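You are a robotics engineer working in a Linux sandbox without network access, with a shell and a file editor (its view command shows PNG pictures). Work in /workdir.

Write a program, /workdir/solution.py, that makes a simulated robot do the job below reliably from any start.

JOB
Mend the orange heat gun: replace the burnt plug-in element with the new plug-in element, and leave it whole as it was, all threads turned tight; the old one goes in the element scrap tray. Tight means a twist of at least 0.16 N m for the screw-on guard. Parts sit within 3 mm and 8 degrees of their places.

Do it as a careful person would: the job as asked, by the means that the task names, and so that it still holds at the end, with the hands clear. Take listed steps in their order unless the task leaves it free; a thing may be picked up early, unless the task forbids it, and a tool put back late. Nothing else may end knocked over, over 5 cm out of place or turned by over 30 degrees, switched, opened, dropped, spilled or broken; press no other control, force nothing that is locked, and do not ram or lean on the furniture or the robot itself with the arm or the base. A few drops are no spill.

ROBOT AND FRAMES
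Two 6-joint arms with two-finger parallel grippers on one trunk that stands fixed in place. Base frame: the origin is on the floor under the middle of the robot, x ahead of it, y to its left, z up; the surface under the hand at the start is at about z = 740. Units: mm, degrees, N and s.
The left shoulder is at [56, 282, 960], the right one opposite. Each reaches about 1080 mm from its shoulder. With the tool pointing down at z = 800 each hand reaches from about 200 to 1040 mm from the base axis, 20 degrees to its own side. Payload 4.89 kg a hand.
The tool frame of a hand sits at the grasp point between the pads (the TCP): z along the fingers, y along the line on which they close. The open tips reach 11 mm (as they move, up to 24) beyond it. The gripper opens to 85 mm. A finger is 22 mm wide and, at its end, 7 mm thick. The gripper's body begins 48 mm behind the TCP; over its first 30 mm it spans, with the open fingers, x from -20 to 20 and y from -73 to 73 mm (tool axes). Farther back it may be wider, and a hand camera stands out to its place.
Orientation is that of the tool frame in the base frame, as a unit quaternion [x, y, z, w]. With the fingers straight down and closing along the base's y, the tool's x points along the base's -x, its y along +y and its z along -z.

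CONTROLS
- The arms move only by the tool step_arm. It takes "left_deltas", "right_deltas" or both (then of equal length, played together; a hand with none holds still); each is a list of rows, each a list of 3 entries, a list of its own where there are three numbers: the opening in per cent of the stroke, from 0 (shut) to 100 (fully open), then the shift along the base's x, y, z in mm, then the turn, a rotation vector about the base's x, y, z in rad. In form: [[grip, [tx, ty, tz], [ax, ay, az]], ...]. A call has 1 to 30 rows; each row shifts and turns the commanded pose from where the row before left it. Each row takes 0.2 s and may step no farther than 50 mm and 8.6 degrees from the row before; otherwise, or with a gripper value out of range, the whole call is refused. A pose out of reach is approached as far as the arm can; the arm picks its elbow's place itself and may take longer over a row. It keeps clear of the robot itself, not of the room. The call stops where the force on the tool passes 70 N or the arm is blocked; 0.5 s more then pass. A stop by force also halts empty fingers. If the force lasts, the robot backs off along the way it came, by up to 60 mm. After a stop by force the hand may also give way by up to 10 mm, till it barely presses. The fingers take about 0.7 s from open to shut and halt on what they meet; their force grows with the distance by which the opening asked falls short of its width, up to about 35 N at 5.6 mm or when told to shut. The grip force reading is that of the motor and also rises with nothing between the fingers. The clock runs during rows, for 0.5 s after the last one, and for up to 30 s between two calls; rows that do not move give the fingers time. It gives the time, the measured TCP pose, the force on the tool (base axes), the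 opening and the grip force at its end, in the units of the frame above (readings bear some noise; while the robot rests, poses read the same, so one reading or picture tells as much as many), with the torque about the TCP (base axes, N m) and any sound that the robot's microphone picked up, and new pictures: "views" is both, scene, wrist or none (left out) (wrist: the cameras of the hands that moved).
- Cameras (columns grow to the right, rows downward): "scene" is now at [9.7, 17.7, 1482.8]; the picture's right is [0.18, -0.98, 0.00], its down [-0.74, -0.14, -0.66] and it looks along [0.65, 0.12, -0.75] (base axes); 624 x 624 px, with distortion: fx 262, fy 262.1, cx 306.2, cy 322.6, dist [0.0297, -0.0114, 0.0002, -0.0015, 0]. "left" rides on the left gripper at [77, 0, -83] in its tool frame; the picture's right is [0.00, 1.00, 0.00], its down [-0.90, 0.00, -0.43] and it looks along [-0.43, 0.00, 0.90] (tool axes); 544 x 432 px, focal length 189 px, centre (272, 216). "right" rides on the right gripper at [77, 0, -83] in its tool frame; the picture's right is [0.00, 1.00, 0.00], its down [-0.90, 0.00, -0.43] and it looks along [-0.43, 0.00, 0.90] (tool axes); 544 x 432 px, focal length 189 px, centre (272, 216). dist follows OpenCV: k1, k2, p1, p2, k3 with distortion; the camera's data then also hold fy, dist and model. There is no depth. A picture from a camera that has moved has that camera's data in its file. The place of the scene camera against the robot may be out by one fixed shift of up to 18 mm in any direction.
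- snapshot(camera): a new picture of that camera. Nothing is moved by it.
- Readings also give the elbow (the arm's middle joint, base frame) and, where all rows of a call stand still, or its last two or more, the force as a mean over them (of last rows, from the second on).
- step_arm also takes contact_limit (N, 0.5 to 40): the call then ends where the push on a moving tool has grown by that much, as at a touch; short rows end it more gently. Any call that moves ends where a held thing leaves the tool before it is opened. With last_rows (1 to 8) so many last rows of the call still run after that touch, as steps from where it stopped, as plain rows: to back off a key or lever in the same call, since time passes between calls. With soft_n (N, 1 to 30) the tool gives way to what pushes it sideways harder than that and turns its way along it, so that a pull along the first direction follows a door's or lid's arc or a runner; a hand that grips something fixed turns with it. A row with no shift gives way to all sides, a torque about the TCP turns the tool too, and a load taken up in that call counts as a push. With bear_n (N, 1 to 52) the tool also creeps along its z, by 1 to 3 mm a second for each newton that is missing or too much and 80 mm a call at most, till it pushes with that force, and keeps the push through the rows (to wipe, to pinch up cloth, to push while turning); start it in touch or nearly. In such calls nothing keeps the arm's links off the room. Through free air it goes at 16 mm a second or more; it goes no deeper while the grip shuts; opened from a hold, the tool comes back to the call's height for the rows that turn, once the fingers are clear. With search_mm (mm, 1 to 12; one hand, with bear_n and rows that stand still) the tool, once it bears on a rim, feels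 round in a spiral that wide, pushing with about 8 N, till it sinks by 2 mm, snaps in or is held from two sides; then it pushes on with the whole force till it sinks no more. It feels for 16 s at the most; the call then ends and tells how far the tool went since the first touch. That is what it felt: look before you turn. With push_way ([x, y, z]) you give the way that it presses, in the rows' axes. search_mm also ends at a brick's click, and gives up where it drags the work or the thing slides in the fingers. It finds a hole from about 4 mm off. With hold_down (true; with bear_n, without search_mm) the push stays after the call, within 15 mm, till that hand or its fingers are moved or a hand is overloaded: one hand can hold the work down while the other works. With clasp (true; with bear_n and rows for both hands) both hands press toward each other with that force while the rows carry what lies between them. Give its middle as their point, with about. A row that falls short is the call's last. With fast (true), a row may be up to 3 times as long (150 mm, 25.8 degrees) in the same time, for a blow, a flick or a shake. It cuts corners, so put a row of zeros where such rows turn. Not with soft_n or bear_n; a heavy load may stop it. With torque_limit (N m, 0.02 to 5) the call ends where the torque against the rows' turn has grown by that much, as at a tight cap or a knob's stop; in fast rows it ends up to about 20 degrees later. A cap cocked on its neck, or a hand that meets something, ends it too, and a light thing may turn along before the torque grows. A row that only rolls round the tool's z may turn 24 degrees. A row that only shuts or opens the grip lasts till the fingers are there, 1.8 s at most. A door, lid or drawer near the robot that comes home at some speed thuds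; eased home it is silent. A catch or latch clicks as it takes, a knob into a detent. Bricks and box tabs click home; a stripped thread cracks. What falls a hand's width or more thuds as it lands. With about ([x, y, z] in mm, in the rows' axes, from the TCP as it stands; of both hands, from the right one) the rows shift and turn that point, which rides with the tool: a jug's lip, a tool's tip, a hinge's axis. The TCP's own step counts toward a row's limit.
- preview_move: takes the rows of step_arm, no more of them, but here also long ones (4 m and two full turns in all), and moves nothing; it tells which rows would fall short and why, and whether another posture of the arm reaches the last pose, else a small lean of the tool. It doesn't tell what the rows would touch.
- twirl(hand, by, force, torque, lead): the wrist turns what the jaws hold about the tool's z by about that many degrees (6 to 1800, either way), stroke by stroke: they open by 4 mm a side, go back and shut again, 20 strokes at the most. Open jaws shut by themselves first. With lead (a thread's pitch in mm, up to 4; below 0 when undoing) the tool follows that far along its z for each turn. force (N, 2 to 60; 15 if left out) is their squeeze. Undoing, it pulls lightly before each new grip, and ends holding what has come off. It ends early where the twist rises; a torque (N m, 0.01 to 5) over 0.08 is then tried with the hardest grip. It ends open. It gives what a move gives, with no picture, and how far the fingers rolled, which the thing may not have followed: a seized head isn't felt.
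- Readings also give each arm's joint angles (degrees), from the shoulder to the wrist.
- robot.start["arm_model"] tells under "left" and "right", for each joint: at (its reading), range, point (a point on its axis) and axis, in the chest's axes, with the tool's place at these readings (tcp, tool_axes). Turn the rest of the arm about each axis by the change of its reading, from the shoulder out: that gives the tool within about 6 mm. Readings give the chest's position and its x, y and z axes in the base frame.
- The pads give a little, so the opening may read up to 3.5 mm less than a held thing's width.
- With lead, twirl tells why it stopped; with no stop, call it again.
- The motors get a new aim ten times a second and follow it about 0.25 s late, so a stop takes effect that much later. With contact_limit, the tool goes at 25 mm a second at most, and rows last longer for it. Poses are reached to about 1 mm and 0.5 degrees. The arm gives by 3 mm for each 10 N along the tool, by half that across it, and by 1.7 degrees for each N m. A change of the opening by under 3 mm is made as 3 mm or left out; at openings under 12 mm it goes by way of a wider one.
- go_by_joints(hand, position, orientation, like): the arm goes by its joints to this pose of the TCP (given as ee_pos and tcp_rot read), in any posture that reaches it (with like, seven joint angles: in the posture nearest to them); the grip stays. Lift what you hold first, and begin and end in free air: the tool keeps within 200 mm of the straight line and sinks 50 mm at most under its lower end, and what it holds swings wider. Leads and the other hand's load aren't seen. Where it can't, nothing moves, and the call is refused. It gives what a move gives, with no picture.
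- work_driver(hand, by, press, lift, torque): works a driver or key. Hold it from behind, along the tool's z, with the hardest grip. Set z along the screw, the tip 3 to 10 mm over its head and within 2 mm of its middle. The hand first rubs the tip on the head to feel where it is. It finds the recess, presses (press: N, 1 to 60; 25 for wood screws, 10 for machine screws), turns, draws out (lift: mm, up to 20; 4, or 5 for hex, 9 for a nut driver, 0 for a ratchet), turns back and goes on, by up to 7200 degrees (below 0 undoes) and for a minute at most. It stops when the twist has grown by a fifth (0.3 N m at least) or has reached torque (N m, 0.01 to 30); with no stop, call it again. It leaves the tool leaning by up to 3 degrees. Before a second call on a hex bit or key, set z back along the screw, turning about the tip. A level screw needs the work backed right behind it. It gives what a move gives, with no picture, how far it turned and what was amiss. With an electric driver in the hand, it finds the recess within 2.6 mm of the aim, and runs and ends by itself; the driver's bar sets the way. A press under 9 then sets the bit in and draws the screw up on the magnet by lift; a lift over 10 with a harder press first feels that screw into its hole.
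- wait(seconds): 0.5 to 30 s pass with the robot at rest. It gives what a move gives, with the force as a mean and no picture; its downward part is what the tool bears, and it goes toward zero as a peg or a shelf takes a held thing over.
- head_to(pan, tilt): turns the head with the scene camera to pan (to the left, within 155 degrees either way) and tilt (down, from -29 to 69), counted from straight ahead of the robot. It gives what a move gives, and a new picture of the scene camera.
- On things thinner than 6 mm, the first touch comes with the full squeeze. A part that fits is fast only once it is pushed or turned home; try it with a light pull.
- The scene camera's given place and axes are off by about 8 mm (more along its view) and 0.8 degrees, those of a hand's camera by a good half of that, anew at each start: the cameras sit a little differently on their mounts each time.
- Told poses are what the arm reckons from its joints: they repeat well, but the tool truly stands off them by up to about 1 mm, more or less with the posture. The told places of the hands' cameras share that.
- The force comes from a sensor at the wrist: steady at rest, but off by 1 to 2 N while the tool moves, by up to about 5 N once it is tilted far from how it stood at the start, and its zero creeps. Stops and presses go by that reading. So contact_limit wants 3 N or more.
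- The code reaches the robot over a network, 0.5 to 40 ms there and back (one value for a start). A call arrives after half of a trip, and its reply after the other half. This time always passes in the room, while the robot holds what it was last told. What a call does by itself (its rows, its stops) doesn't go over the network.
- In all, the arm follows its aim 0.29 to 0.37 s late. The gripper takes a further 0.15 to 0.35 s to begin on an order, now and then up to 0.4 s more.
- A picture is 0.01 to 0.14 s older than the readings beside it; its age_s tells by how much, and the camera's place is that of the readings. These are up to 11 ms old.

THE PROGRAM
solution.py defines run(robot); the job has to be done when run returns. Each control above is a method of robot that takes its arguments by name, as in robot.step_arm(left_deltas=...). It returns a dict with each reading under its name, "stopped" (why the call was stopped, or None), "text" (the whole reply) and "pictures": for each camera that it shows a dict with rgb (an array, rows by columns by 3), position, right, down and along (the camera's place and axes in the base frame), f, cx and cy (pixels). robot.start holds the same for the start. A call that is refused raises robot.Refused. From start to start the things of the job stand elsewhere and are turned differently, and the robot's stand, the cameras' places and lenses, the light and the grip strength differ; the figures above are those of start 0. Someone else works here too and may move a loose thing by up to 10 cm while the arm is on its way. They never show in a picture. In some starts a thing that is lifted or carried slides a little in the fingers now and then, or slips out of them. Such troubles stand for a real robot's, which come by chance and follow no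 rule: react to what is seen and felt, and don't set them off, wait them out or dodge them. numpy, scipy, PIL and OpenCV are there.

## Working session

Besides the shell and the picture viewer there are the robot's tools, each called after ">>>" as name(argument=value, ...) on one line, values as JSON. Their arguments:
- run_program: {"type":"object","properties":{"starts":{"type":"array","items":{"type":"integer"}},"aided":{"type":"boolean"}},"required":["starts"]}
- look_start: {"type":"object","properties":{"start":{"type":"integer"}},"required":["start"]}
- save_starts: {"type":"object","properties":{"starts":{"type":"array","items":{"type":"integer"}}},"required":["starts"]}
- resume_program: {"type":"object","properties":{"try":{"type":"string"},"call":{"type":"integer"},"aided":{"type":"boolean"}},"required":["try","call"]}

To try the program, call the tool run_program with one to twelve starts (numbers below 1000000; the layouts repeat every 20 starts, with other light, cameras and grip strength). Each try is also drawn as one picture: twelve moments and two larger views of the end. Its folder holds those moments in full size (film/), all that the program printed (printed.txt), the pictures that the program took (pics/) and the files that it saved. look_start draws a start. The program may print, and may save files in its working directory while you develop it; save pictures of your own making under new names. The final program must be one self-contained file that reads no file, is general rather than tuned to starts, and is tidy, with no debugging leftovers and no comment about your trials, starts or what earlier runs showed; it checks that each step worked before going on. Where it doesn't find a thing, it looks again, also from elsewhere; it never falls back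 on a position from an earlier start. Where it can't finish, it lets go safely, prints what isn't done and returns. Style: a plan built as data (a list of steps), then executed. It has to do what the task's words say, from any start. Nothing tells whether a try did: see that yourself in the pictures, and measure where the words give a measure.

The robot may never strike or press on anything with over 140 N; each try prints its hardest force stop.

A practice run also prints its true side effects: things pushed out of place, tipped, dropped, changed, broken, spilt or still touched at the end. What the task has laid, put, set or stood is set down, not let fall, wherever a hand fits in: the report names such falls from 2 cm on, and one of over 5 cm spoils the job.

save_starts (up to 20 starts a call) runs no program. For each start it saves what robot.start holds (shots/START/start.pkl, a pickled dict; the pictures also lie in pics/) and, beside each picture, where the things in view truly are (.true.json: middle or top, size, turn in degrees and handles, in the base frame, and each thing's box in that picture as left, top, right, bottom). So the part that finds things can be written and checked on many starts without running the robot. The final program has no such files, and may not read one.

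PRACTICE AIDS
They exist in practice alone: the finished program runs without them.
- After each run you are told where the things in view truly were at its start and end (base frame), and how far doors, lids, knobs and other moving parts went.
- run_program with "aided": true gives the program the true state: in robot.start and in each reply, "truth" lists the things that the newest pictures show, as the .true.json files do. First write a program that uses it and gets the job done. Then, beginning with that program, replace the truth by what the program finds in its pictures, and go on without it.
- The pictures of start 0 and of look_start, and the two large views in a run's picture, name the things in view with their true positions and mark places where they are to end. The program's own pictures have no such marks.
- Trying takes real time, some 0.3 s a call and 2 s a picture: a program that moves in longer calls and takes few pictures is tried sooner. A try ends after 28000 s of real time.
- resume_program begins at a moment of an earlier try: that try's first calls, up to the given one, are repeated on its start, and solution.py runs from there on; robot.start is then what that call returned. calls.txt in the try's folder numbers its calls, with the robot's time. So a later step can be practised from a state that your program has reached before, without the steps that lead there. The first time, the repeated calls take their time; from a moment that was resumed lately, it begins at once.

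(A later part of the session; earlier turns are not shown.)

```bash
cd /workdir; cat dev/main.py
```

```text
"""Replace the burnt plug-in element of the orange heat gun.

The left hand holds the gun by its handle. The right hand takes off the nozzle, the guard and
the outlet tube with its sleeve, swaps the element and builds the hot end up again. Every part
is measured with the right hand's camera just before it is gripped or built upon.

Lengths are in mm, angles in degrees. The pose of a thing is [x, y, z, heading, tilt].
"""
from dataclasses import dataclass

import cv2
import numpy as np
from scipy.optimize import least_squares
from scipy.spatial.transform import Rotation

BENCH = 740.0           # height of the work surface
STROKE = 85.0           # widest opening of the jaws
HOVER = 38.0            # height of the TCP over a thing while it is measured
CLEARANCE = 18.0        # gap under a carried part
GUARD_PITCH = 2.0
GUARD_TURNS = 3.0
GUARD_TORQUE = 0.3      # N m, well over the 0.16 that counts as tight
UP = np.array([0.0, 0.0, 1.0])
X, Y, Z, HEADING, TILT = range(5)


class Trouble(Exception):
    """A step did not work."""


class Dropped(Trouble):
    """The part is no longer in the hand."""


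def turn(axis, degrees):
    return Rotation.from_euler(axis, degrees, degrees=True).as_matrix()


def tool(heading, lean=0.0):
    """Fingers down, with the camera toward the heading and the wrist leaning the same way."""
    return turn('z', heading) @ turn('y', lean) @ np.diag([1.0, -1.0, -1.0])


def fold(angle, period):
    return (angle + period / 2) % period - period / 2


def distance(a, b):
    return float(np.hypot(a[X] - b[X], a[Y] - b[Y]))


# ---------------------------------------------------------------- what the things look like

RISE, FALL, RIDGE = (-1, 0, 1), (1, 0, -1), (-0.5, 1, -0.5)


@dataclass
class Probes:
    """Points of a model; at each, three samples along its normal are weighed up."""
    points: np.ndarray
    normals: np.ndarray
    weights: tuple
    layer: str
    contrast: float
    gap: float = 1.2


@dataclass
class Shape:
    probes: list
    round: bool = True      # a round shape is described with its x axis toward the camera


def circle(radius, z, start, end, count):
    angles = np.radians(start + (end - start) * (np.arange(count) + 0.5) / count)
    return np.stack([radius * np.cos(angles), radius * np.sin(angles), np.full(count, z)], 1)


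def arc(radius, z, start, end, count, *look):
    return Probes(circle(radius, z, start, end, count), circle(1, 0, start, end, count), *look)


def slot_edge(half_length, half_width, end_count, *look):
    """The slot lies half a facet off the nozzle's heading, so that the pads meet flats."""
    points, normals = [], []
    for side in (1, -1):
        points += [(x, side * half_width, 0) for x in np.linspace(-23, 23, 14)]
        points += [(side * half_length, y * half_width, 0) for y in np.linspace(-0.45, 0.45, end_count)]
        normals += [(0, side, 0)] * 14 + [(side, 0, 0)] * end_count
    spin = turn('z', -HALF_FACET).T
    return Probes(np.array(points) @ spin, np.array(normals) @ spin, *look)


def coloured(layer, points, expected=True):
    points = np.array(points, float)
    return Probes(points, np.zeros_like(points), (0, 1 if expected else -1, 0), layer, 0.3)


def outline(half_x, half_y, z):
    steps = np.linspace(-1, 1, 5)
    return [(i * half_x, j * half_y, z) for i in steps for j in steps if max(abs(i), abs(j)) == 1]


HALF_FACET = 7.5
SLOT = Shape([slot_edge(25.8, 1.3, 3, RISE, 'light', 15, 1.0),
              slot_edge(28.3, 3.45, 5, FALL, 'light', 15, 1.0)], round=False)
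RIM = Shape([arc(16.55, 0, 0, 360, 60, RIDGE, 'light', 6, 1.6)])
BORE = Shape([arc(18.15, 0, 0, 360, 48, RISE, 'light', 6),
              arc(23.8, -1.4, 110, 250, 16, RISE, 'green', 6)])
CAP = Shape([arc(14.3, -1.5, 95, 265, 24, FALL, 'light', 20),
             arc(14.55, -8.2, -80, 80, 20, FALL, 'light', 20)])
SOCKET = Shape([arc(11.1, -10, 110, 250, 20, FALL, 'yellow', 8),
                arc(11.1, -2, -70, 70, 20, FALL, 'yellow', 8)])

GUN = Shape([coloured('orange', [(0, y, z) for y in (-14, 0, 14, 45) for z in (50, 65, 78)]),
             coloured('dark', [(0, y, z) for y in (-12, 12) for z in (120, 135, 150)]),
             coloured('dark', [(0, y, 45) for y in (115, 130, 145)]),
             coloured('rust', [(-51, y, 8) for y in range(-50, 180, 22)]),
             coloured('rust', [(-72, y, 0) for y in range(-50, 180, 32)], False),
             coloured('rust', [(x, y, 0) for x in (-50, -20) for y in (-76, 202)], False)], round=False)
SPARE = Shape([coloured('white', circle(6, 91, 0, 360, 5)),
               coloured('white', circle(25, 5, -110, 110, 6)),
               coloured('bench', circle(46, 0, -115, 115, 7)),
               coloured('white', [(0, y, z) for y in (-25, 25) for z in (75, 92)] + [(0, 0, 62)], False)])
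TRAY = Shape([coloured('red', outline(69, 54, 33) + outline(30, 25, 33)),
              coloured('red', outline(83, 68, 28), False)], round=False)


@dataclass(frozen=True)
class Part:
    name: str
    shape: str      # key of the shape that its top shows
    height: float
    seat: float     # its foot over the bench when it is built in
    below: float    # top of what it goes onto, over the bench
    grip: float     # the TCP over its foot
    width: float    # between the pads
    play: float     # the deepest it can be stopped by missing its seat, over that seat


SHAPES = {'slot': SLOT, 'rim': RIM, 'bore': BORE, 'cap': CAP, 'socket': SOCKET}
NOZZLE = Part('nozzle', 'slot', 58, 222, 240, 24, 40.6, 12.5)
GUARD = Part('guard', 'bore', 55, 132, 240, 63, 51.6, 10.0)
TUBE = Part('outlet tube', 'rim', 98, 142, 222, 83, 36.0, 2.0)
BURNT = Part('burnt element', 'cap', 90, 132, 142, 83, 29.0, 4.0)
NEW = Part('new element', 'cap', 90, 132, 142, 83, 29.0, 4.0)
HOLDER_FLOOR = 3.0
TRAY_FLOOR = 4.0
HANDLE = (70.0, 75.0, 48.7)     # where it is held: out from the barrel, over the bench, width


# ---------------------------------------------------------------- seeing

class View:
    """A picture, with its camera's pose corrected by a mount error (shift, turn)."""

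    def __init__(self, picture, mount=np.zeros(6)):
        self.picture = picture
        self.remount(mount)
        rgb = cv2.GaussianBlur(np.asarray(picture['rgb'], np.float32), (0, 0), 0.6)
        red, green, blue = cv2.split(rgb)
        hue, saturation, value = cv2.split(cv2.cvtColor(rgb / 255, cv2.COLOR_RGB2HSV))
        hue = (hue + 90) % 360 - 90
        bench = (hue > 85) & (hue < 185) & (saturation > 0.14) & (value > 0.06)
        level = np.median(value[bench]) if bench.sum() > 500 else np.median(value)
        colours = {
            'bench': bench,
            'red': (hue > -15) & (hue < 7.5) & (saturation > 0.45) & (value > 0.12),
            'rust': (hue >= 7.5) & (hue < 32) & (saturation > 0.4),
            'orange': (hue > 13) & (hue < 32) & (saturation > 0.6) & (value > 0.9 * level),
            'white': (saturation < 0.3) & (value > 1.35 * level),
            'dark': (value < 0.75 * level) & ((saturation < 0.5) | (value < 0.1))}
        self.layers = {name: 2 * mask.astype(np.float32) - 1 for name, mask in colours.items()}
        self.layers.update(light=(red + green + blue) / 3, yellow=(red + green) / 2 - blue,
                           green=green - (red + blue) / 2)

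    def remount(self, mount):
        axes = np.array([self.picture[key] for key in ('right', 'down', 'along')], float)
        self.origin = np.array(self.picture['position'], float) + mount[:3] @ axes
        self.axes = Rotation.from_rotvec(mount[3:], degrees=True).as_matrix() @ axes

    def pixels(self, points):
        picture = self.picture
        local = (points - self.origin) @ self.axes.T
        depth = np.maximum(local[..., 2], 1e-3)
        x, y = local[..., 0] / depth, local[..., 1] / depth
        if picture.get('dist') is not None:
            k1, k2, p1, p2, k3 = picture['dist']
            square = np.minimum(x * x + y * y, 2.5)
            scale = 1 + square * (k1 + square * (k2 + square * k3))
            x, y = (x * scale + 2 * p1 * x * y + p2 * (square + 2 * x * x),
                    y * scale + 2 * p2 * x * y + p1 * (square + 2 * y * y))
        return np.stack([picture['cx'] + picture['f'] * x,
                         picture['cy'] + picture.get('fy', picture['f']) * y], -1) - 0.5

    def sample(self, layer, points):
        """Values of a layer at a table of points."""
        pixels = np.clip(self.pixels(points), -9, 9999).astype(np.float32)
        return cv2.remap(self.layers[layer], pixels, None, cv2.INTER_LINEAR)

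    def attitude(self, shape, pose):
        away = self.origin - pose[:3]
        heading = np.degrees(np.arctan2(away[Y], away[X])) if shape.round else pose[HEADING]
        return turn('z', heading) @ turn('y', pose[TILT])

    def response(self, probes, points, normals):
        return sum(weight * self.sample(probes.layer, points + side * probes.gap * normals)
                   for side, weight in zip((-1, 0, 1), probes.weights) if weight) / probes.contrast

    def scores(self, shape, pose, shifts):
        """How well the shape matches at each of the shifts from the pose, from -1 to 1."""
        attitude = self.attitude(shape, pose).T
        return np.concatenate([
            np.tanh(self.response(probes, (probes.points @ attitude + pose[:3])[:, None] + shifts,
                                  (probes.normals @ attitude)[:, None]))
            for probes in shape.probes]).mean(0)

    def search(self, shape, pose, radius, turns=(0,), step=1.25):
        """The best score and pose within the radius, at the pose's height."""
        grid = np.arange(-(radius // step), radius // step + 1) * step
        shifts = np.array([(x, y, 0) for x in grid for y in grid if np.hypot(x, y) <= radius])
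        tiles = np.round(shifts / (64 * step)) @ (1, 1000, 0)
        best = (-1.0, pose)
        for tile in np.unique(tiles):
            middle = shifts[tiles == tile].mean(0)
            local = shifts[tiles == tile] - middle
            for spin in turns:
                trial = pose + [*middle, spin, 0]
                scores = self.scores(shape, trial, local)
                if scores.max() > best[0]:
                    best = (scores.max(), trial + [*local[scores.argmax()], 0, 0])
        return best

    def search_colours(self, shape, near, radius, turns=(0,), step=6.0):
        """Like search, for a thing on the bench; gives the middle of the best matches."""
        pose = self.search(shape, np.array([near[X], near[Y], BENCH, 0, 0]), radius, turns, step)[1]
        grid = np.linspace(-2.5 * step, 2.5 * step, 15)
        shifts = np.array([(x, y, 0) for x in grid for y in grid])
        scores = self.scores(shape, pose, shifts)
        return scores.max(), pose + [*shifts[scores > scores.max() - 0.04].mean(0), 0, 0]

    def trace(self, shape, pose, reach):
        """For each probe the pixel of its edge, the direction across that edge and a weight."""
        attitude = self.attitude(shape, pose).T
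        steps = np.linspace(-reach, reach, 41)
        found = []
        for probes in shape.probes:
            points, normals = probes.points @ attitude + pose[:3], probes.normals @ attitude
            profile = self.response(probes, points[:, None] + steps[:, None] * normals[:, None], normals[:, None])
            profile = cv2.GaussianBlur(profile, (9, 1), 1.5, borderType=cv2.BORDER_REPLICATE)
            peak = profile.argmax(1)
            weight = np.clip(profile.max(1) - 0.3, 0, 1) * (peak > 0) * (peak < len(steps) - 1)
            edge = points + steps[peak, None] * normals
            pixel = self.pixels(edge)
            along = self.pixels(edge + 0.1 * np.cross(normals, attitude[2])) - pixel
            across = along[:, ::-1] * (1, -1) / np.linalg.norm(along, axis=1, keepdims=True)
            found.append((pixel, across, weight))
        return [np.concatenate(column) for column in zip(*found)]

    def misfit(self, shape, pose, edges):
        pixel, across, weight = edges
        points = np.concatenate([probes.points for probes in shape.probes])
        return weight * ((self.pixels(points @ self.attitude(shape, pose).T + pose[:3]) - pixel) * across).sum(1)

    def support(self, shape, pose):
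        """The share of the shape's probes that lie on an edge."""
        edges = self.trace(shape, pose, 1.4)
        return float(np.mean((edges[2] > 0.15) & (np.abs(self.misfit(shape, pose, edges)) < 0.9 * edges[2])))


def solve(residuals, size):
    start = least_squares(residuals, np.zeros(size), loss='soft_l1', f_scale=0.5).x
    return least_squares(residuals, start, loss='cauchy', f_scale=0.4).x


def fit(views, shape, pose, free):
    """Move the free entries of the pose till the shape lies on the edges in all views."""
    moves = np.eye(5)[list(free) + ([] if shape.round else [HEADING])]
    for reach in (2.5, 1.8, 1.4):
        traced = [view.trace(shape, pose, reach) for view in views]

        def residuals(change):
            misfits = [view.misfit(shape, pose + change @ moves, edges) for view, edges in zip(views, traced)]
            return np.concatenate(misfits + [0.03 * change])

        pose = pose + solve(residuals, len(moves)) @ moves
    return pose


def fit_mount(sightings, cap):
    """The camera's mount error and the cap's pose that explain all sightings of the cap."""
    spread = np.array([6, 6, 6, 0.5, 0.5, 0.5, 50, 50, 0.7])

    def residuals(values):
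        for view, _ in sightings:
            view.remount(values[:6])
        misfits = [view.misfit(CAP, cap + [*values[6:], 0, 0], edges) for view, edges in sightings]
        return np.concatenate(misfits + [0.4 * values / spread])

    values = solve(residuals, 9)
    residuals(values)
    return values[:6], cap + [*values[6:], 0, 0]


# ---------------------------------------------------------------- moving

class Arm:
    """One arm. Both arms share the newest readings."""

    def __init__(self, robot, side, readings):
        self.robot, self.side, self.readings = robot, side, readings
        self.opening = STROKE

    def reading(self, name):
        return np.array(self.readings[f'{self.side}_{name}'], float)

    @property
    def position(self):
        return self.reading('ee_pos')

    @property
    def rotation(self):
        return Rotation.from_quat(self.reading('tcp_rot')).as_matrix()

    @property
    def width(self):
        return float(self.reading('width'))

    def call(self, control, **arguments):
        reply = getattr(self.robot, control)(**arguments)
        self.readings.update(reply)
        return reply

    def row(self, shift=(0, 0, 0), spin=(0, 0, 0)):
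        return [100 * self.opening / STROKE, [float(v) for v in shift], [float(v) for v in spin]]

    def play(self, rows, **options):
        """Run the rows; the reply's "stopped" is set only by a touch that was asked for."""
        reply = self.call('step_arm', **{f'{self.side}_deltas': rows}, **options)
        if reply['stopped'] and 'left the tool' in reply['stopped']:
< truncated lines 342-610 >
...         spare = np.minimum(spare, away_from(self.places[part]) - 110)

    def find_tray(self, near, radius):
        for side in ((0, 0), (-70, 0), (-40, -110), (-90, 90)):
            self.go(np.array([*(near[:2] + side), self.ceiling]), tool(self.heading, self.lean))
            score, pose = self.look().search_colours(TRAY, near, radius, range(0, 180, 12))
            if score > 0.65:
                return pose
        raise Trouble('the scrap tray is not to be seen')

    def hold_gun(self):
        out, height, width = HANDLE
        rotation = tool(self.heading + 180 - HALF_FACET, 30)
        handle, along, across = self.gun_frame(0, out, height), rotation[:, 2], rotation[:, 1]
        self.left.move(handle - 150 * along, rotation)
        self.left.move(handle - 55 * along, rotation)
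        self.gun_held = True
        if self.left.move(handle, rotation, touch=8):
            raise Trouble('the left hand does not get round the handle')
        unloaded = self.left.force()
        self.left.set_opening(0)
        for _ in range(4):
            strain = (self.left.force() - unloaded) @ across
            if abs(strain) < 1.5:
                break
            self.left.play([self.left.row(0.15 * strain * across)])
        if abs(self.left.width - width) > 4:
            raise Trouble('the left hand did not get hold of the handle')

    def let_go_of_gun(self):
        if self.gun_held:
            self.left.set_opening(72)
            self.left.move(self.left.position - 150 * self.left.rotation[:, 2])
            self.gun_held = False

    # ---- gripping and carrying

    def hand_heading(self):
        side = -self.right.rotation[:, 1]
        return np.degrees(np.arctan2(side[Y], side[X])) - 90

    def held_pose(self):
        hand, hold = self.right, self.hold
        heading = self.hand_heading()
        lean = -np.degrees(np.arcsin(hand.rotation[Z, 0]))
        return np.array([*(hand.position + hand.rotation @ hold.top), heading + hold.spin, lean - hold.lean])

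    def hand_for(self, pose):
        """The hand's position and rotation that put the held part upright at the pose."""
        rotation = tool(pose[HEADING] - self.hold.spin, self.hold.lean)
        return pose[:3] - rotation @ self.hold.top, rotation

    def grasp(self, part, pose):
        """Grip the part that stands at the pose; False if it is no longer there."""
        hand, shape = self.right, SHAPES[part.shape]
        heading = self.heading if shape.round else pose[HEADING]
        rotation = tool(heading, self.lean)
        target = pose[:3] + (part.grip - part.height) * UP
        hand.opening = part.width + 24
        hand.settle([*pose[:2], pose[Z] + 26], rotation)
        seen = self.sight(shape, pose, 6)
        if not seen or distance(seen[1], pose) > 3 or hand.move(target, rotation, touch=5):
            hand.move_z(pose[Z] + HOVER)
            return False
        hand.settle(target, rotation)
        hand.set_opening(0)
        if abs(hand.width - part.width) > 2.5:
            self.release(part)
            return False
        top = hand.rotation.T @ (pose[:3] - hand.position) * (1, 0, 1)
        self.hold = Hold(part, top, 0.0, self.lean, np.zeros(5))
        view, held = self.look(), self.held_pose()
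        if not shape.round:
            held = view.search(shape, held, 2.5, np.arange(-10, 11, 2.5))[1]
            self.hold.spin = fit([view], shape, held, (X, Y))[HEADING] - self.hand_heading()
        self.hold.bias = self.fit_in_hand(view, self.held_pose()) - self.held_pose()
        return True

    def fit_in_hand(self, view, pose):
        shape = SHAPES[self.hold.part.shape]
        return fit([view], shape, pose, (X, Y, Z, TILT) if shape.round else (X, Y))

    def check_hold(self):
        """Look at the part in the hand; True if it still sits as it was gripped."""
        hand, hold = self.right, self.hold
        shape = SHAPES[hold.part.shape]
        if hand.width < hold.part.width - 8:
            raise Dropped(f'the {hold.part.name} is no longer in the hand')
        view, expected = self.look(), self.held_pose()
        seen = self.fit_in_hand(view, expected + hold.bias)
        change = seen - hold.bias - expected
        return view.support(shape, seen) > 0.35 and distance(change, (0, 0)) < 1.5 and abs(change[TILT]) < 2

    def release(self, part):
        hand = self.right
        hand.set_opening(part.width + 22)
        self.hold = None
        hand.move_z(hand.position[Z] + part.height - part.grip + HOVER)
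        hand.opening = STROKE

    def carry_to(self, pose, gap):
        """Bring the held part to a gap over the pose."""
        position, rotation = self.hand_for(pose)
        self.go(position + gap * UP, rotation)

    def set_down(self, pose):
        """Stand the held part at the pose and see that it stays."""
        part = self.hold.part
        self.carry_to(pose, 45)
        self.check_hold()
        position, rotation = self.hand_for(pose)
        if not self.right.move(position - 10 * UP, rotation, touch=4):
            raise Trouble(f'the {part.name} did not meet the surface')
        self.release(part)
        self.places[part] = pose
        seen = self.sight(SHAPES[part.shape], pose, 25, range(-12, 13, 3))
        self.places[part] = seen[1] if seen else self.measure(SHAPES[part.shape], pose, part.name, 150)

    def pick_up(self, part):
        """Grip a part that stands loose, wherever it has got to."""
        shape = SHAPES[part.shape]
        for _ in range(5):
            height = self.places[part][Z]
            pose = self.measure(shape, self.places[part], part.name, 150)
            pose[HEADING] = self.heading + fold(pose[HEADING] - self.heading, 180)
            if abs(pose[Z] - height) < 3:
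                pose[Z] = height
                self.places[part] = pose
                if self.grasp(part, pose):
                    return
        raise Trouble(f'the {part.name} cannot be gripped')

    # ---- taking apart

    def grip_on_gun(self, part):
        for _ in range(3):
            pose = self.measure_built_in(part)
            if self.grasp(part, pose):
                return
        raise Trouble(f'the {part.name} cannot be gripped')

    def pull_off(self, part):
        """Pull a push fit apart, the left hand pressing down as hard as the right one pulls."""
        left, right = self.left, self.right
        self.grip_on_gun(part)
        start, unloaded, pressed = right.position[Z], right.force()[Z], 3.0
        left.play([left.row(-pressed * UP)])
        try:
            for _ in range(20):
                press = 2.0 if pressed < 14 and unloaded - right.reading('wrist_force')[Z] > 0.9 * pressed else 0.0
                pressed += press
                right.play([right.row(2.5 * UP), right.row()], left_deltas=[left.row(-press * UP), left.row()])
                if right.position[Z] > start + part.below - part.seat + 2:
                    return
            raise Trouble(f'the {part.name} does not come off')
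        finally:
            left.play([left.row(pressed * UP)])

    def lift_off(self, part):
        self.grip_on_gun(part)
        if self.right.move_z(self.bench + part.below + part.grip + 5, touch=6):
            raise Trouble(f'the {part.name} does not come off')

    def centre_on_guard(self, rise):
        """Put the open hand round the guard, square to it, at whatever roll it has."""
        hand = self.right
        hand.opening = GUARD.width + 16
        hand.settle([*self.axis, self.bench + GUARD.seat + GUARD.grip + 1 + rise], tool(self.hand_heading()))

    def unscrew(self, part):
        hand = self.right
        self.measure_built_in(TUBE)
        target = np.array([*self.axis, self.bench + part.seat + part.grip + 1])
        hand.move(target + 28 * UP, tool(self.heading))
        if hand.move(target, touch=5):
            raise Trouble('the hand does not get round the guard')
        for _ in range(6):
            self.centre_on_guard(0)
            why, _ = hand.twirl(by=-405, force=30, lead=-GUARD_PITCH)
            if 'come off' in why:
                break
        else:
            raise Trouble('the guard does not come off its thread')
        resting = self.on_gun(part.seat + part.height + GUARD_PITCH * GUARD_TURNS)
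        hand.move_z(resting[Z] + part.grip - part.height - 4, touch=4)
        hand.set_opening(part.width + 16)
        target = resting[:3] + (part.grip - part.height) * UP
        rotation = tool(self.heading, self.lean)
        hand.settle(target, rotation)
        hand.set_opening(0)
        if abs(hand.width - part.width) > 2.5:
            raise Trouble('the guard cannot be gripped')
        self.hold = Hold(part, hand.rotation.T @ (resting[:3] - hand.position) * (1, 0, 1), 0.0, self.lean, np.zeros(5))
        if hand.move_z(self.bench + part.below + part.grip + 5, touch=6):
            raise Trouble('the guard does not come off')

    def park(self, part):
        self.set_down(self.places[part])

    def scrap(self, part):
        """Stand the part in the middle of the tray, once the tray is seen to stand still."""
        for _ in range(6):
            pose = np.array([*self.tray[:2], self.bench + TRAY_FLOOR + part.height, self.heading, 0.0])
            self.carry_to(pose, 110)
            score, seen = self.look().search_colours(TRAY, self.tray, 140, range(0, 180, 12))
            if score > 0.55 and distance(seen, self.tray) < 9:
                self.set_down(pose)
                return
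            self.tray = seen if score > 0.55 else self.find_tray(self.tray, 250)
        raise Trouble('the scrap tray does not stand still')

    # ---- building up

    def fit_part(self, part, base, pushed=False):
        """Fetch the part and lower it onto the shape that tops the gun; push it home if need be."""
        hand = self.right
        for _ in range(4):
            seat = self.measure_on_gun(SHAPES[base], part.below, f'seat of the {part.name}')
            seat[Z], seat[HEADING] = self.bench + part.seat + part.height, self.heading
            self.pick_up(part)
            hand.move_z(hand.position[Z] + 40)
            if self.lower_onto(part, seat):
                if pushed:
                    self.push_home(seat)
                if part is not GUARD:
                    self.release(part)
                return
            self.set_down(self.places[part])
        raise Trouble(f'the {part.name} does not go onto its seat')

    def lower_onto(self, part, seat):
        """True once the part is down on its seat; else it is left hanging over the gun."""
        hand, over = self.right, part.below - part.seat
        for aside in ((0, 0), (0, 1.3), (0, -1.3), (1.3, 0), (-1.3, 0)):
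            self.carry_to(seat, over + CLEARANCE)
            if not self.check_hold():
                return False
            position, rotation = self.hand_for(seat + [*aside, 0, 0, 0])
            hand.settle(position + (over + 4) * UP, rotation)
            hand.move(position - 4 * UP, rotation, touch=4)
            if hand.position[Z] < position[Z] + part.play:
                return True
        self.carry_to(seat, over + CLEARANCE)
        return False

    def push_home(self, seat):
        hand = self.right
        for _ in range(16):
            reply = hand.play([hand.row(-2 * UP), hand.row()])
            if 'snap' in str(reply.get('heard')) or hand.reading('wrist_force')[Z] > 50:
                break
        hand.play([hand.row(0.3 * max(hand.reading('wrist_force')[Z] - 2, 0) * UP)])

    def check_seated(self, part):
        pose = self.measure_built_in(part)
        if abs(pose[Z] - self.bench - part.seat - part.height) > 2:
            raise Trouble(f'the {part.name} is not down on its seat')
        if part is NOZZLE and abs(fold(pose[HEADING] - self.heading, 180)) > 5:
            raise Trouble('the nozzle stands askew')

    def screw_tight(self, part):
        hand = self.right
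        hand.set_opening(part.width + 16)
        self.hold = None
        turned = 0.0
        for _ in range(6):
            self.centre_on_guard(2)
            why, rolled = hand.twirl(by=405, force=20, lead=GUARD_PITCH, torque=GUARD_TORQUE)
            turned += rolled
            if 'torque asked' in why:
                break
        else:
            raise Trouble('the guard does not get tight')
        hand.set_opening(part.width + 24)
        hand.opening = STROKE
        hand.move_z(self.bench + TUBE.seat + TUBE.height + 18)
        if turned < 360 * (GUARD_TURNS - 0.6):
            raise Trouble('the guard jams before it is down')

    def withdraw(self):
        self.right.travel(self.gun_frame(-150, -200, self.ceiling + 60 - self.bench), tool(self.heading), self.ceiling)

    def give_up(self):
        """Put down what is held and take both hands away, as far as that can be done."""
        for action in (lambda: self.hold and self.set_down(self.places[self.hold.part]),
                       lambda: self.right.set_opening(STROKE),
                       lambda: self.axis is not None and self.withdraw(),
                       self.let_go_of_gun):
            try:
                action()
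            except (Trouble, self.robot.Refused) as trouble:
                print(f'While letting go: {trouble}')


PLAN = [
    ('find the gun', Job.find_gun),
    ('find the new element', Job.find_new_element),
    ('calibrate the hand camera', Job.calibrate_camera),
    ('measure the gun', Job.measure_gun),
    ('find the tray and room for the parts', Job.share_out_bench),
    ('hold the gun', Job.hold_gun),
    ('pull the nozzle off', Job.pull_off, NOZZLE),
    ('put the nozzle down', Job.park, NOZZLE),
    ('unscrew the guard', Job.unscrew, GUARD),
    ('put the guard down', Job.park, GUARD),
    ('lift the tube and its sleeve off', Job.lift_off, TUBE),
    ('put the tube down', Job.park, TUBE),
    ('pull the burnt element out', Job.pull_off, BURNT),
    ('put the burnt element in the scrap tray', Job.scrap, BURNT),
    ('plug the new element in', Job.fit_part, NEW, 'socket', True),
    ('check the new element', Job.check_seated, NEW),
    ('put the tube and its sleeve back', Job.fit_part, TUBE, 'cap'),
    ('check the tube', Job.check_seated, TUBE),
    ('put the guard on', Job.fit_part, GUARD, 'rim'),
    ('screw the guard tight', Job.screw_tight, GUARD),
    ('push the nozzle on', Job.fit_part, NOZZLE, 'rim', True),
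    ('let go of the gun', Job.let_go_of_gun),
    ('check the nozzle', Job.check_seated, NOZZLE),
    ('take the hands away', Job.withdraw),
]


def run(robot):
    job = Job(robot)
    for index, (words, action, *arguments) in enumerate(PLAN):
        try:
            action(job, *arguments)
        except (Trouble, robot.Refused) as trouble:
            print(f'Could not {words}: {trouble}.')
            job.give_up()
            print('Not done: ' + '; '.join(step[0] for step in PLAN[index:]) + '.')
            return
    print('The heat gun is mended.')
```

```bash
cd /workdir; cat dev/wrap.py; cat dev/mk.sh; ls runs
```

```text
# ======== development wrapper (logging only) ========
import builtins as _b, pickle as _pk, time as _t, traceback as _tb
np.set_printoptions(suppress=True, linewidth=250, precision=2)
_LOG = open('log.txt', 'a'); _TR = {}; _N = [0]
def _log(*a): _b.print(*a, file=_LOG, flush=True)
def _truth(n):
    key = {'outlet tube': 'tube', 'burnt element': 'burnt', 'new element': 'new p'}.get(n, n)
    o = [o for k, o in _TR.items() if key in k]
    return ' '.join(f"T[{key} {o['centre']} top {o['foot_top_z'][1]} yaw {o['yaw']} tilt {o['tilt']}]" for o in o[:1]).replace('.0', '')
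class _Spy:
    def __init__(s, robot): s._r = robot; s.start = robot.start; s.Refused = robot.Refused; s.seen(robot.start)
    def seen(s, r):
        for o in r.get('truth') or []:
            if 'centre' in o: _TR[o['name']] = o
        r.pop('truth', None)
    def __getattr__(s, name):
        def f(**k):
            r = getattr(s._r, name)(**k); _N[0] += 1; tr = r.get('truth'); s.seen(r)
            h = 'left' if 'left_deltas' in k and 'right_deltas' not in k else 'right'
            if name == 'snapshot':
                pic = dict(r['pictures'][k['camera']]); fn = 'v%03d' % _N[0]
                cv2.imwrite(fn + '.png', pic.pop('rgb')[:, :, ::-1]); _pk.dump(dict(pic=pic, p=_JOB[0].right.position, R=_JOB[0].right.rotation, truth=tr, mount=_JOB[0].mount), open(fn + '.pkl', 'wb'))
                _log(f'  #{_N[0]} snap'); return r
            if name == 'preview_move': _log(f'  #{_N[0]} preview', r['text'][:300].replace('\n', '|')); return r
            x = ' | '.join(l for l in r['text'].split('\n') if not l.startswith(('clock', 'left_', 'right_', 'chest', 'head ', 'right joints', 'left joints')))
            x = x.replace("the force on the tool changed by as much as was asked; the commanded pose now lies on the row's line, as far along as the tool got", 'TOUCH')
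            R = Rotation.from_quat(r[h + '_tcp_rot']).as_matrix()
            hd = np.degrees(np.arctan2(R[1, 0], R[0, 0])); both = f" L={r['left_ee_pos']} {r['left_wrist_force']}" if 'left_deltas' in k and 'right_deltas' in k else ''
            _log(f"  #{_N[0]} [{r['clock']:.0f}] {h[0]} {name[:5]}{'*' if 'contact_limit' in k else ''} p={r[h + '_ee_pos']} h={hd:.1f} z={np.degrees(R[:2, 2]).round(1).tolist()} j7={r[h + '_joint angles'][-1]} f={r[h + '_wrist_force']} w={r[h + '_width']}{both}".replace(', ', ' '), '## ' + x[:400] if x else '')
            return r
        return f
def _show(v):
    if isinstance(v, Part): return v.name
    if isinstance(v, Shape): return [k for k, s in {**SHAPES, 'gun': GUN, 'spare': SPARE, 'tray': TRAY}.items() if s is v][0]
    if isinstance(v, View): return 'view'
    if isinstance(v, tuple) and v and isinstance(v[0], View): return _show(v[1])
    if isinstance(v, (tuple, list)): return '(' + ' '.join(map(_show, v)) + ')'
    if isinstance(v, (float, np.floating)): return f'{v:.2f}'
    return ' '.join(str(v).split())
def _trace(cls, name, before=False):
    f = getattr(cls, name)
    def g(s, *a, **k):
        if before: _log(f'> {name}', *map(_show, a))
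        r = f(s, *a, **k)
        t = [_truth(x.name) for x in a if isinstance(x, Part)] + [_truth(x) for x in a if isinstance(x, str)]
        if name in ('check_hold', 'fit_in_hand') and s.hold: t = [_truth(s.hold.part.name), 'expected', _show(s.held_pose()), 'bias', _show(s.hold.bias)]
        if name == 'sight' and r: t = ['support %.2f' % r[0].support(a[0], r[1])]
        if name == 'fit_in_hand': t += ['support %.2f' % a[0].support(SHAPES[s.hold.part.shape], r)]
        _log(f'< {name}', *map(_show, a[:1]), '->', _show(r), *t)
        return r
    setattr(cls, name, g)
for _n in ('sight', 'measure', 'check_hold', 'fit_in_hand'): _trace(Job, _n)
for _n in ('seek', 'grasp', 'set_down', 'lower_onto', 'push_home', 'pick_up'): _trace(Job, _n, True)
_trace(View, 'search_colours')
_fm = fit_mount
def fit_mount(s, c):
    r = _fm(s, c); _log('< mount', r[0], r[1], [round(v.support(CAP, r[1]), 2) for v, _ in s]); return r
_JOB = []; _init = Job.__init__
def _i(s, robot): _init(s, robot); _JOB.append(s)
Job.__init__ = _i
def _step(words, f):
    def g(job, *a):
        _log('=====', words); return f(job, *a)
    return g
PLAN = [(w, _step(w, f), *a) for w, f, *a in PLAN][:_STEPS]
_run = run
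def run(robot):
    try: _run(_Spy(robot))
    except Exception: _log(_tb.format_exc()); raise
    _log('FINAL', *[_truth(n) for n in ('nozzle', 'guard', 'tube', 'sleeve', 'new p', 'burnt', 'body')], 'lean', _JOB[0].lean)
#!/bin/bash
# usage: mk.sh [steps] [extra python]
cd /workdir; { cat dev/main.py; echo "_STEPS = ${1:-99}"; echo -e "$2"; cat dev/wrap.py; } > solution.py; python3 -c "
import ast;ast.parse(open('/workdir/solution.py').read())"
002_start19
003_start0
004_start0
005_start0
006_start0
007_start0
008_start0
009_start0
010_start0
011_start0
012_start1
012_start2
012_start3
012_start4
013_start3
014_start3
015_start3
016_start3
017_start3
018_start10
018_start11
018_start12
018_start5
018_start6
018_start7
018_start8
018_start9
019_start16
020_start16
021_start16
```

```bash
cd /workdir; sed -n 335,615p dev/main.py
```

```text
        return [100 * self.opening / STROKE, [float(v) for v in shift], [float(v) for v in spin]]

    def play(self, rows, **options):
        """Run the rows; the reply's "stopped" is set only by a touch that was asked for."""
        reply = self.call('step_arm', **{f'{self.side}_deltas': rows}, **options)
        if reply['stopped'] and 'left the tool' in reply['stopped']:
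            raise Dropped('the part slipped out of the fingers')
        if reply['stopped'] and 'contact_limit' not in options:
            raise Trouble(f'the {self.side} arm was stopped: {reply["stopped"]}')
        return reply

    def force(self):
        """The mean force on the resting tool."""
        self.call('wait', seconds=0.5)
        return self.reading('mean force')

    def set_opening(self, opening):
        self.opening = min(opening, STROKE)
        self.play([self.row()] * 2)

    def roll(self, degrees):
        count = int(abs(degrees) // 23) + 1
        self.play([self.row(spin=np.radians(degrees / count) * self.rotation[:, 2])] * count + [self.row()])

    def unwind(self, rotation):
        """Do a long roll toward the rotation first, the way that the wrist has room for."""
        quaternion = Rotation.from_matrix(self.rotation.T @ rotation).as_quat()
        twist = fold(2 * np.degrees(np.arctan2(quaternion[2], quaternion[3])), 360)
        wrist = self.reading('joint angles')[-1]
        twist = fold(wrist + twist, 360) - wrist
        if abs(twist) > 100:
            self.roll(twist)

    def move(self, position, rotation=None, touch=None):
        """Go straight to the pose. With touch (N), tell whether something stopped the hand."""
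        spin = np.zeros(3)
        if rotation is not None:
            self.unwind(rotation)
            spin = Rotation.from_matrix(rotation @ self.rotation.T).as_rotvec()
        shift = np.asarray(position, float) - self.position
        count = min(int(max(np.linalg.norm(shift) / 35, np.degrees(np.linalg.norm(spin)) / 8)) + 1, 29)
        rows = [self.row(shift / count, spin / count)] * count
        if touch:
            return bool(self.play(rows, contact_limit=touch)['stopped'])
        self.play(rows + [self.row()])
        if np.linalg.norm(position - self.position) > 8:
            raise Trouble(f'the {self.side} hand cannot reach {np.round(position)}')
        return False

    def move_z(self, z, touch=None):
        return self.move([*self.position[:2], z], touch=touch)

    def settle(self, position, rotation):
        for _ in range(3):
            self.move(position, rotation)
            if distance(position, self.position) < 0.3:
                break

    def travel(self, position, rotation, height):
        """Rise to the height, cross over and come down to the position."""
        if self.position[Z] < height - 2:
            self.move_z(height)
        self.move([*position[:2], max(height, position[Z])], rotation)
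        if position[Z] < height - 2:
            self.move(position, rotation)

    def reaches(self, position, rotation):
        spin = Rotation.from_matrix(rotation @ self.rotation.T).as_rotvec()
        reply = self.robot.preview_move(**{f'{self.side}_deltas': [self.row(position - self.position, spin)]})
        return 'short by' not in reply['text']

    def twirl(self, **arguments):
        reply = self.call('twirl', hand=self.side, **arguments)
        self.opening = 0.0 if 'still held' in (reply['stopped'] or '') else self.width
        return reply['stopped'] or '', abs(reply['fingers rolled'])


@dataclass
class Hold:
    """How a part sits in the right hand."""
    part: Part
    top: np.ndarray     # the middle of its top, in the tool's frame
    spin: float         # its heading less the hand's
    lean: float         # the lean of the hand at which it is upright
    bias: np.ndarray    # what a fit in the hand's picture adds to its pose


# ---------------------------------------------------------------- the job

class Job:
    def __init__(self, robot):
        self.robot = robot
        readings = dict(robot.start)
        self.left, self.right = Arm(robot, 'left', readings), Arm(robot, 'right', readings)
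        self.bench = BENCH
        self.mount = np.zeros(6)
        self.lean = 0.0
        self.heading = -90 + HALF_FACET     # of the right hand at work, and of the nozzle
        self.axis = None                    # x and y of the gun's barrel
        self.overview = None
        self.tray = None
        self.places = {}                    # part -> pose of its top where it stands loose
        self.hold = None
        self.gun_held = False

    # ---- looking

    def look(self):
        return View(self.right.call('snapshot', camera='right')['pictures']['right'], self.mount)

    def on_gun(self, height):
        return np.array([*self.axis, self.bench + height, self.heading, 0.0])

    def gun_frame(self, x, y, z):
        """A point given from the foot of the barrel, with y along the handle."""
        return np.array([*self.axis, self.bench]) + turn('z', self.heading + 90 - HALF_FACET) @ [x, y, z]

    @property
    def ceiling(self):
        """The height at which the hand and its load clear everything on the bench."""
        return self.bench + max(part.below + part.grip for part in (GUARD, TUBE)) + CLEARANCE

    def go(self, position, rotation):
        """Take the right hand there, over the top of the gun unless it is close by."""
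        near = distance(position, self.right.position) < 45
        self.right.travel(position, rotation, position[Z] if near else self.ceiling)

    def sight(self, shape, guess, radius, turns=(0,)):
        """One picture: the view and the pose of the shape near the guess, or None."""
        view = self.look()
        score, pose = view.search(shape, guess, radius, (0,) if shape.round else turns)
        pose = fit([view], shape, pose, (X, Y))
        return (view, pose) if score > 0.45 and view.support(shape, pose) > 0.5 else None

    def seek(self, shape, guess, radius):
        """Look for the shape from higher up, from several sides."""
        rotation = tool(self.heading, self.lean)
        for side in ((0, 0), (-60, -50), (-60, 50), (0, -90), (-110, 0)):
            height = min(guess[Z] + 130, self.ceiling)
            self.go(np.array([*(guess[:2] + side), height if side == (0, 0) else self.ceiling]), rotation)
            seen = self.sight(shape, guess, radius, range(-88, 89, 4))
            if seen:
                return seen[1]
        return None

    def measure(self, shape, guess, what, radius=40):
        """The pose of a shape that stands still, from two opposite sides."""
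        for _ in range(7):
            heading = self.heading if shape.round else guess[HEADING]
            self.go(guess[:3] + HOVER * UP, tool(heading, self.lean))
            first = self.sight(shape, guess, 25, range(-12, 13, 3))
            if first is None:
                guess = self.seek(shape, guess, radius)
                if guess is None:
                    break
            elif distance(first[1], guess) > 12:
                guess = first[1]
            else:
                way = 1 if self.right.reading('joint angles')[-1] < -10 else -1
                self.right.roll(180 * way)
                second = self.sight(shape, first[1], 18, (-3, 0, 3))
                self.right.roll(-180 * way)
                if second:
                    views = (first[0], second[0])
                    pose = self.triangulate(shape, first, second)
                    if min(view.support(shape, pose) for view in views) > 0.45:
                        return pose
                guess = first[1]
        raise Trouble(f'the {what} is not to be seen')

    @staticmethod
    def triangulate(shape, first, second):
        rays = [pose[:3] - view.origin for view, pose in (first, second)]
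        lengths = np.linalg.lstsq(np.stack([rays[0], -rays[1]], 1), second[0].origin - first[0].origin, rcond=None)[0]
        start = np.array([*(first[0].origin + lengths[0] * rays[0]), *first[1][3:]])
        return fit((first[0], second[0]), shape, start, (X, Y, Z))

    def measure_on_gun(self, shape, height, what):
        pose = self.measure(shape, self.on_gun(height), what)
        self.axis = pose[:2]
        return pose

    def measure_built_in(self, part):
        return self.measure_on_gun(SHAPES[part.shape], part.seat + part.height, part.name)

    # ---- getting ready

    def find_gun(self):
        views = [View(picture) for picture in self.robot.start['pictures'].values()]
        for direction in ((0, 50), (25, 45), (-25, 45), (0, 35), None):
            score, pose = max((view.search_colours(GUN, (650, 100), 450, range(-30, 31, 15), 8) for view in views),
                              key=lambda match: match[0])
            if score > 0.65:
                self.axis, self.heading = pose[:2], self.heading + pose[HEADING]
                return
            if direction:
                reply = self.right.call('head_to', pan=direction[0], tilt=direction[1])
                views = [View(reply['pictures']['scene'])]
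        raise Trouble('the gun is not to be seen')

    def find_new_element(self):
        self.left.opening = 72.0
        self.left.move([self.axis[X] - 80, self.axis[Y] + 300, self.bench + 410], tool(90))
        for side in ((-50, -130), (-90, -230), (-130, -40), (-10, -260)):
            self.right.move([*(self.axis + side), self.bench + 380], tool(180))
            view = self.look()
            self.overview = self.overview or view
            score, pose = view.search_colours(SPARE, self.axis, 420, step=4)
            if score > 0.7:
                self.places[NEW] = pose + [0, 0, HOLDER_FLOOR + NEW.height, 0, 0]
                return
        raise Trouble('the new element is not to be seen')

    def calibrate_camera(self):
        """Find how the camera sits on the hand by looking at the element's cap from all round."""
        stations = [(-90, 0, 0, 130), (-90, 0, 0, 30), (-180, 25, 0, 40), (-180, 0, -60, 70),
                    (-270, 0, 0, 30), (-270, 0, 0, 130), (-180, 0, 20, 100)]
        for _ in range(3):
            cap, sightings = self.places[NEW], []
            self.right.move([*cap[:2], cap[Z] + 170], tool(-90))
            for heading, lean, aside, height in stations:
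                self.right.move(cap[:3] + [0, aside, height], tool(heading, lean))
                view = self.look()
                score, pose = view.search(CAP, cap, 30)
                pose = fit([view], CAP, pose, (X, Y, Z))
                if score > 0.5 and view.support(CAP, pose) > 0.6:
                    sightings.append((view, view.trace(CAP, pose, 1.4)))
                    self.mount, cap = fit_mount(sightings, self.places[NEW])
            if sum(view.support(CAP, cap) > 0.65 for view, _ in sightings) >= len(stations) - 1:
                self.places[NEW] = cap
                self.bench = cap[Z] - HOLDER_FLOOR - NEW.height
                self.overview.remount(self.mount)
                return
            self.mount = np.zeros(6)
            self.right.move_z(self.ceiling)
            self.find_new_element()
        raise Trouble('the views of the new element do not agree')

    def measure_gun(self):
        """Lean the hand as little as lets it reach over the gun; find the barrel's axis."""
        guess = self.on_gun(NOZZLE.seat + NOZZLE.height)
        score, pose = self.overview.search(SLOT, guess, 70, range(-20, 21, 4))
        if score > 0.45:
            self.axis, self.heading = pose[:2], pose[HEADING]
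        self.right.travel(self.gun_frame(-40, -130, self.ceiling - self.bench), tool(self.heading), self.ceiling)
        top = np.array([*self.axis, self.ceiling + 22])
        leans = [lean for lean in (0, 6, 12, 18, 24) if self.right.reaches(top, tool(self.heading, lean))]
        if not leans:
            raise Trouble('the gun is out of reach')
        self.lean = leans[0]
        self.heading = self.measure_on_gun(SLOT, NOZZLE.seat + NOZZLE.height, NOZZLE.name)[HEADING]

    def share_out_bench(self):
        """Find the tray, and a bare spot on the bench for each part that comes off."""
        score, self.tray = self.overview.search_colours(TRAY, self.axis, 480, range(0, 180, 12))
        if score < 0.7:
            self.tray = self.find_tray(self.gun_frame(-80, -220, 0), 400)
        step = 5.0
        offsets = np.stack(np.meshgrid(np.arange(-400, 0, step), np.arange(-520, 220, step), [0.0], indexing='ij'), -1)[:, :, 0]
        points = offsets + [*self.axis, self.bench]
        bare = cv2.medianBlur((self.overview.sample('bench', points) > 0).astype(np.uint8), 7)
        room = step * cv2.distanceTransform(np.pad(bare, 1), cv2.DIST_L2, 5)[1:-1, 1:-1]

        def away_from(place):
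            return np.linalg.norm(points[..., :2] - place[:2], axis=-1)

        spare = np.minimum.reduce([room - 65, away_from(self.tray) - 160, away_from(self.places[NEW]) - 140,
                                   -140 - offsets[..., X], 70 - offsets[..., Y]])
        for part, wanted in ((NOZZLE, 25), (GUARD, 5), (TUBE, 5)):
            merit = np.minimum(spare, wanted) - 0.05 * away_from(self.axis)
            best = np.unravel_index(merit.argmax(), merit.shape)
            if spare[best] < -15:
                raise Trouble('there is no room on the bench')
            self.places[part] = np.array([*points[best][:2], self.bench + part.height, self.heading, 0.0])
            spare = np.minimum(spare, away_from(self.places[part]) - 110)

    def find_tray(self, near, radius):
        for side in ((0, 0), (-70, 0), (-40, -110), (-90, 90)):
            self.go(np.array([*(near[:2] + side), self.ceiling]), tool(self.heading, self.lean))
            score, pose = self.look().search_colours(TRAY, near, radius, range(0, 180, 12))
            if score > 0.65:
```

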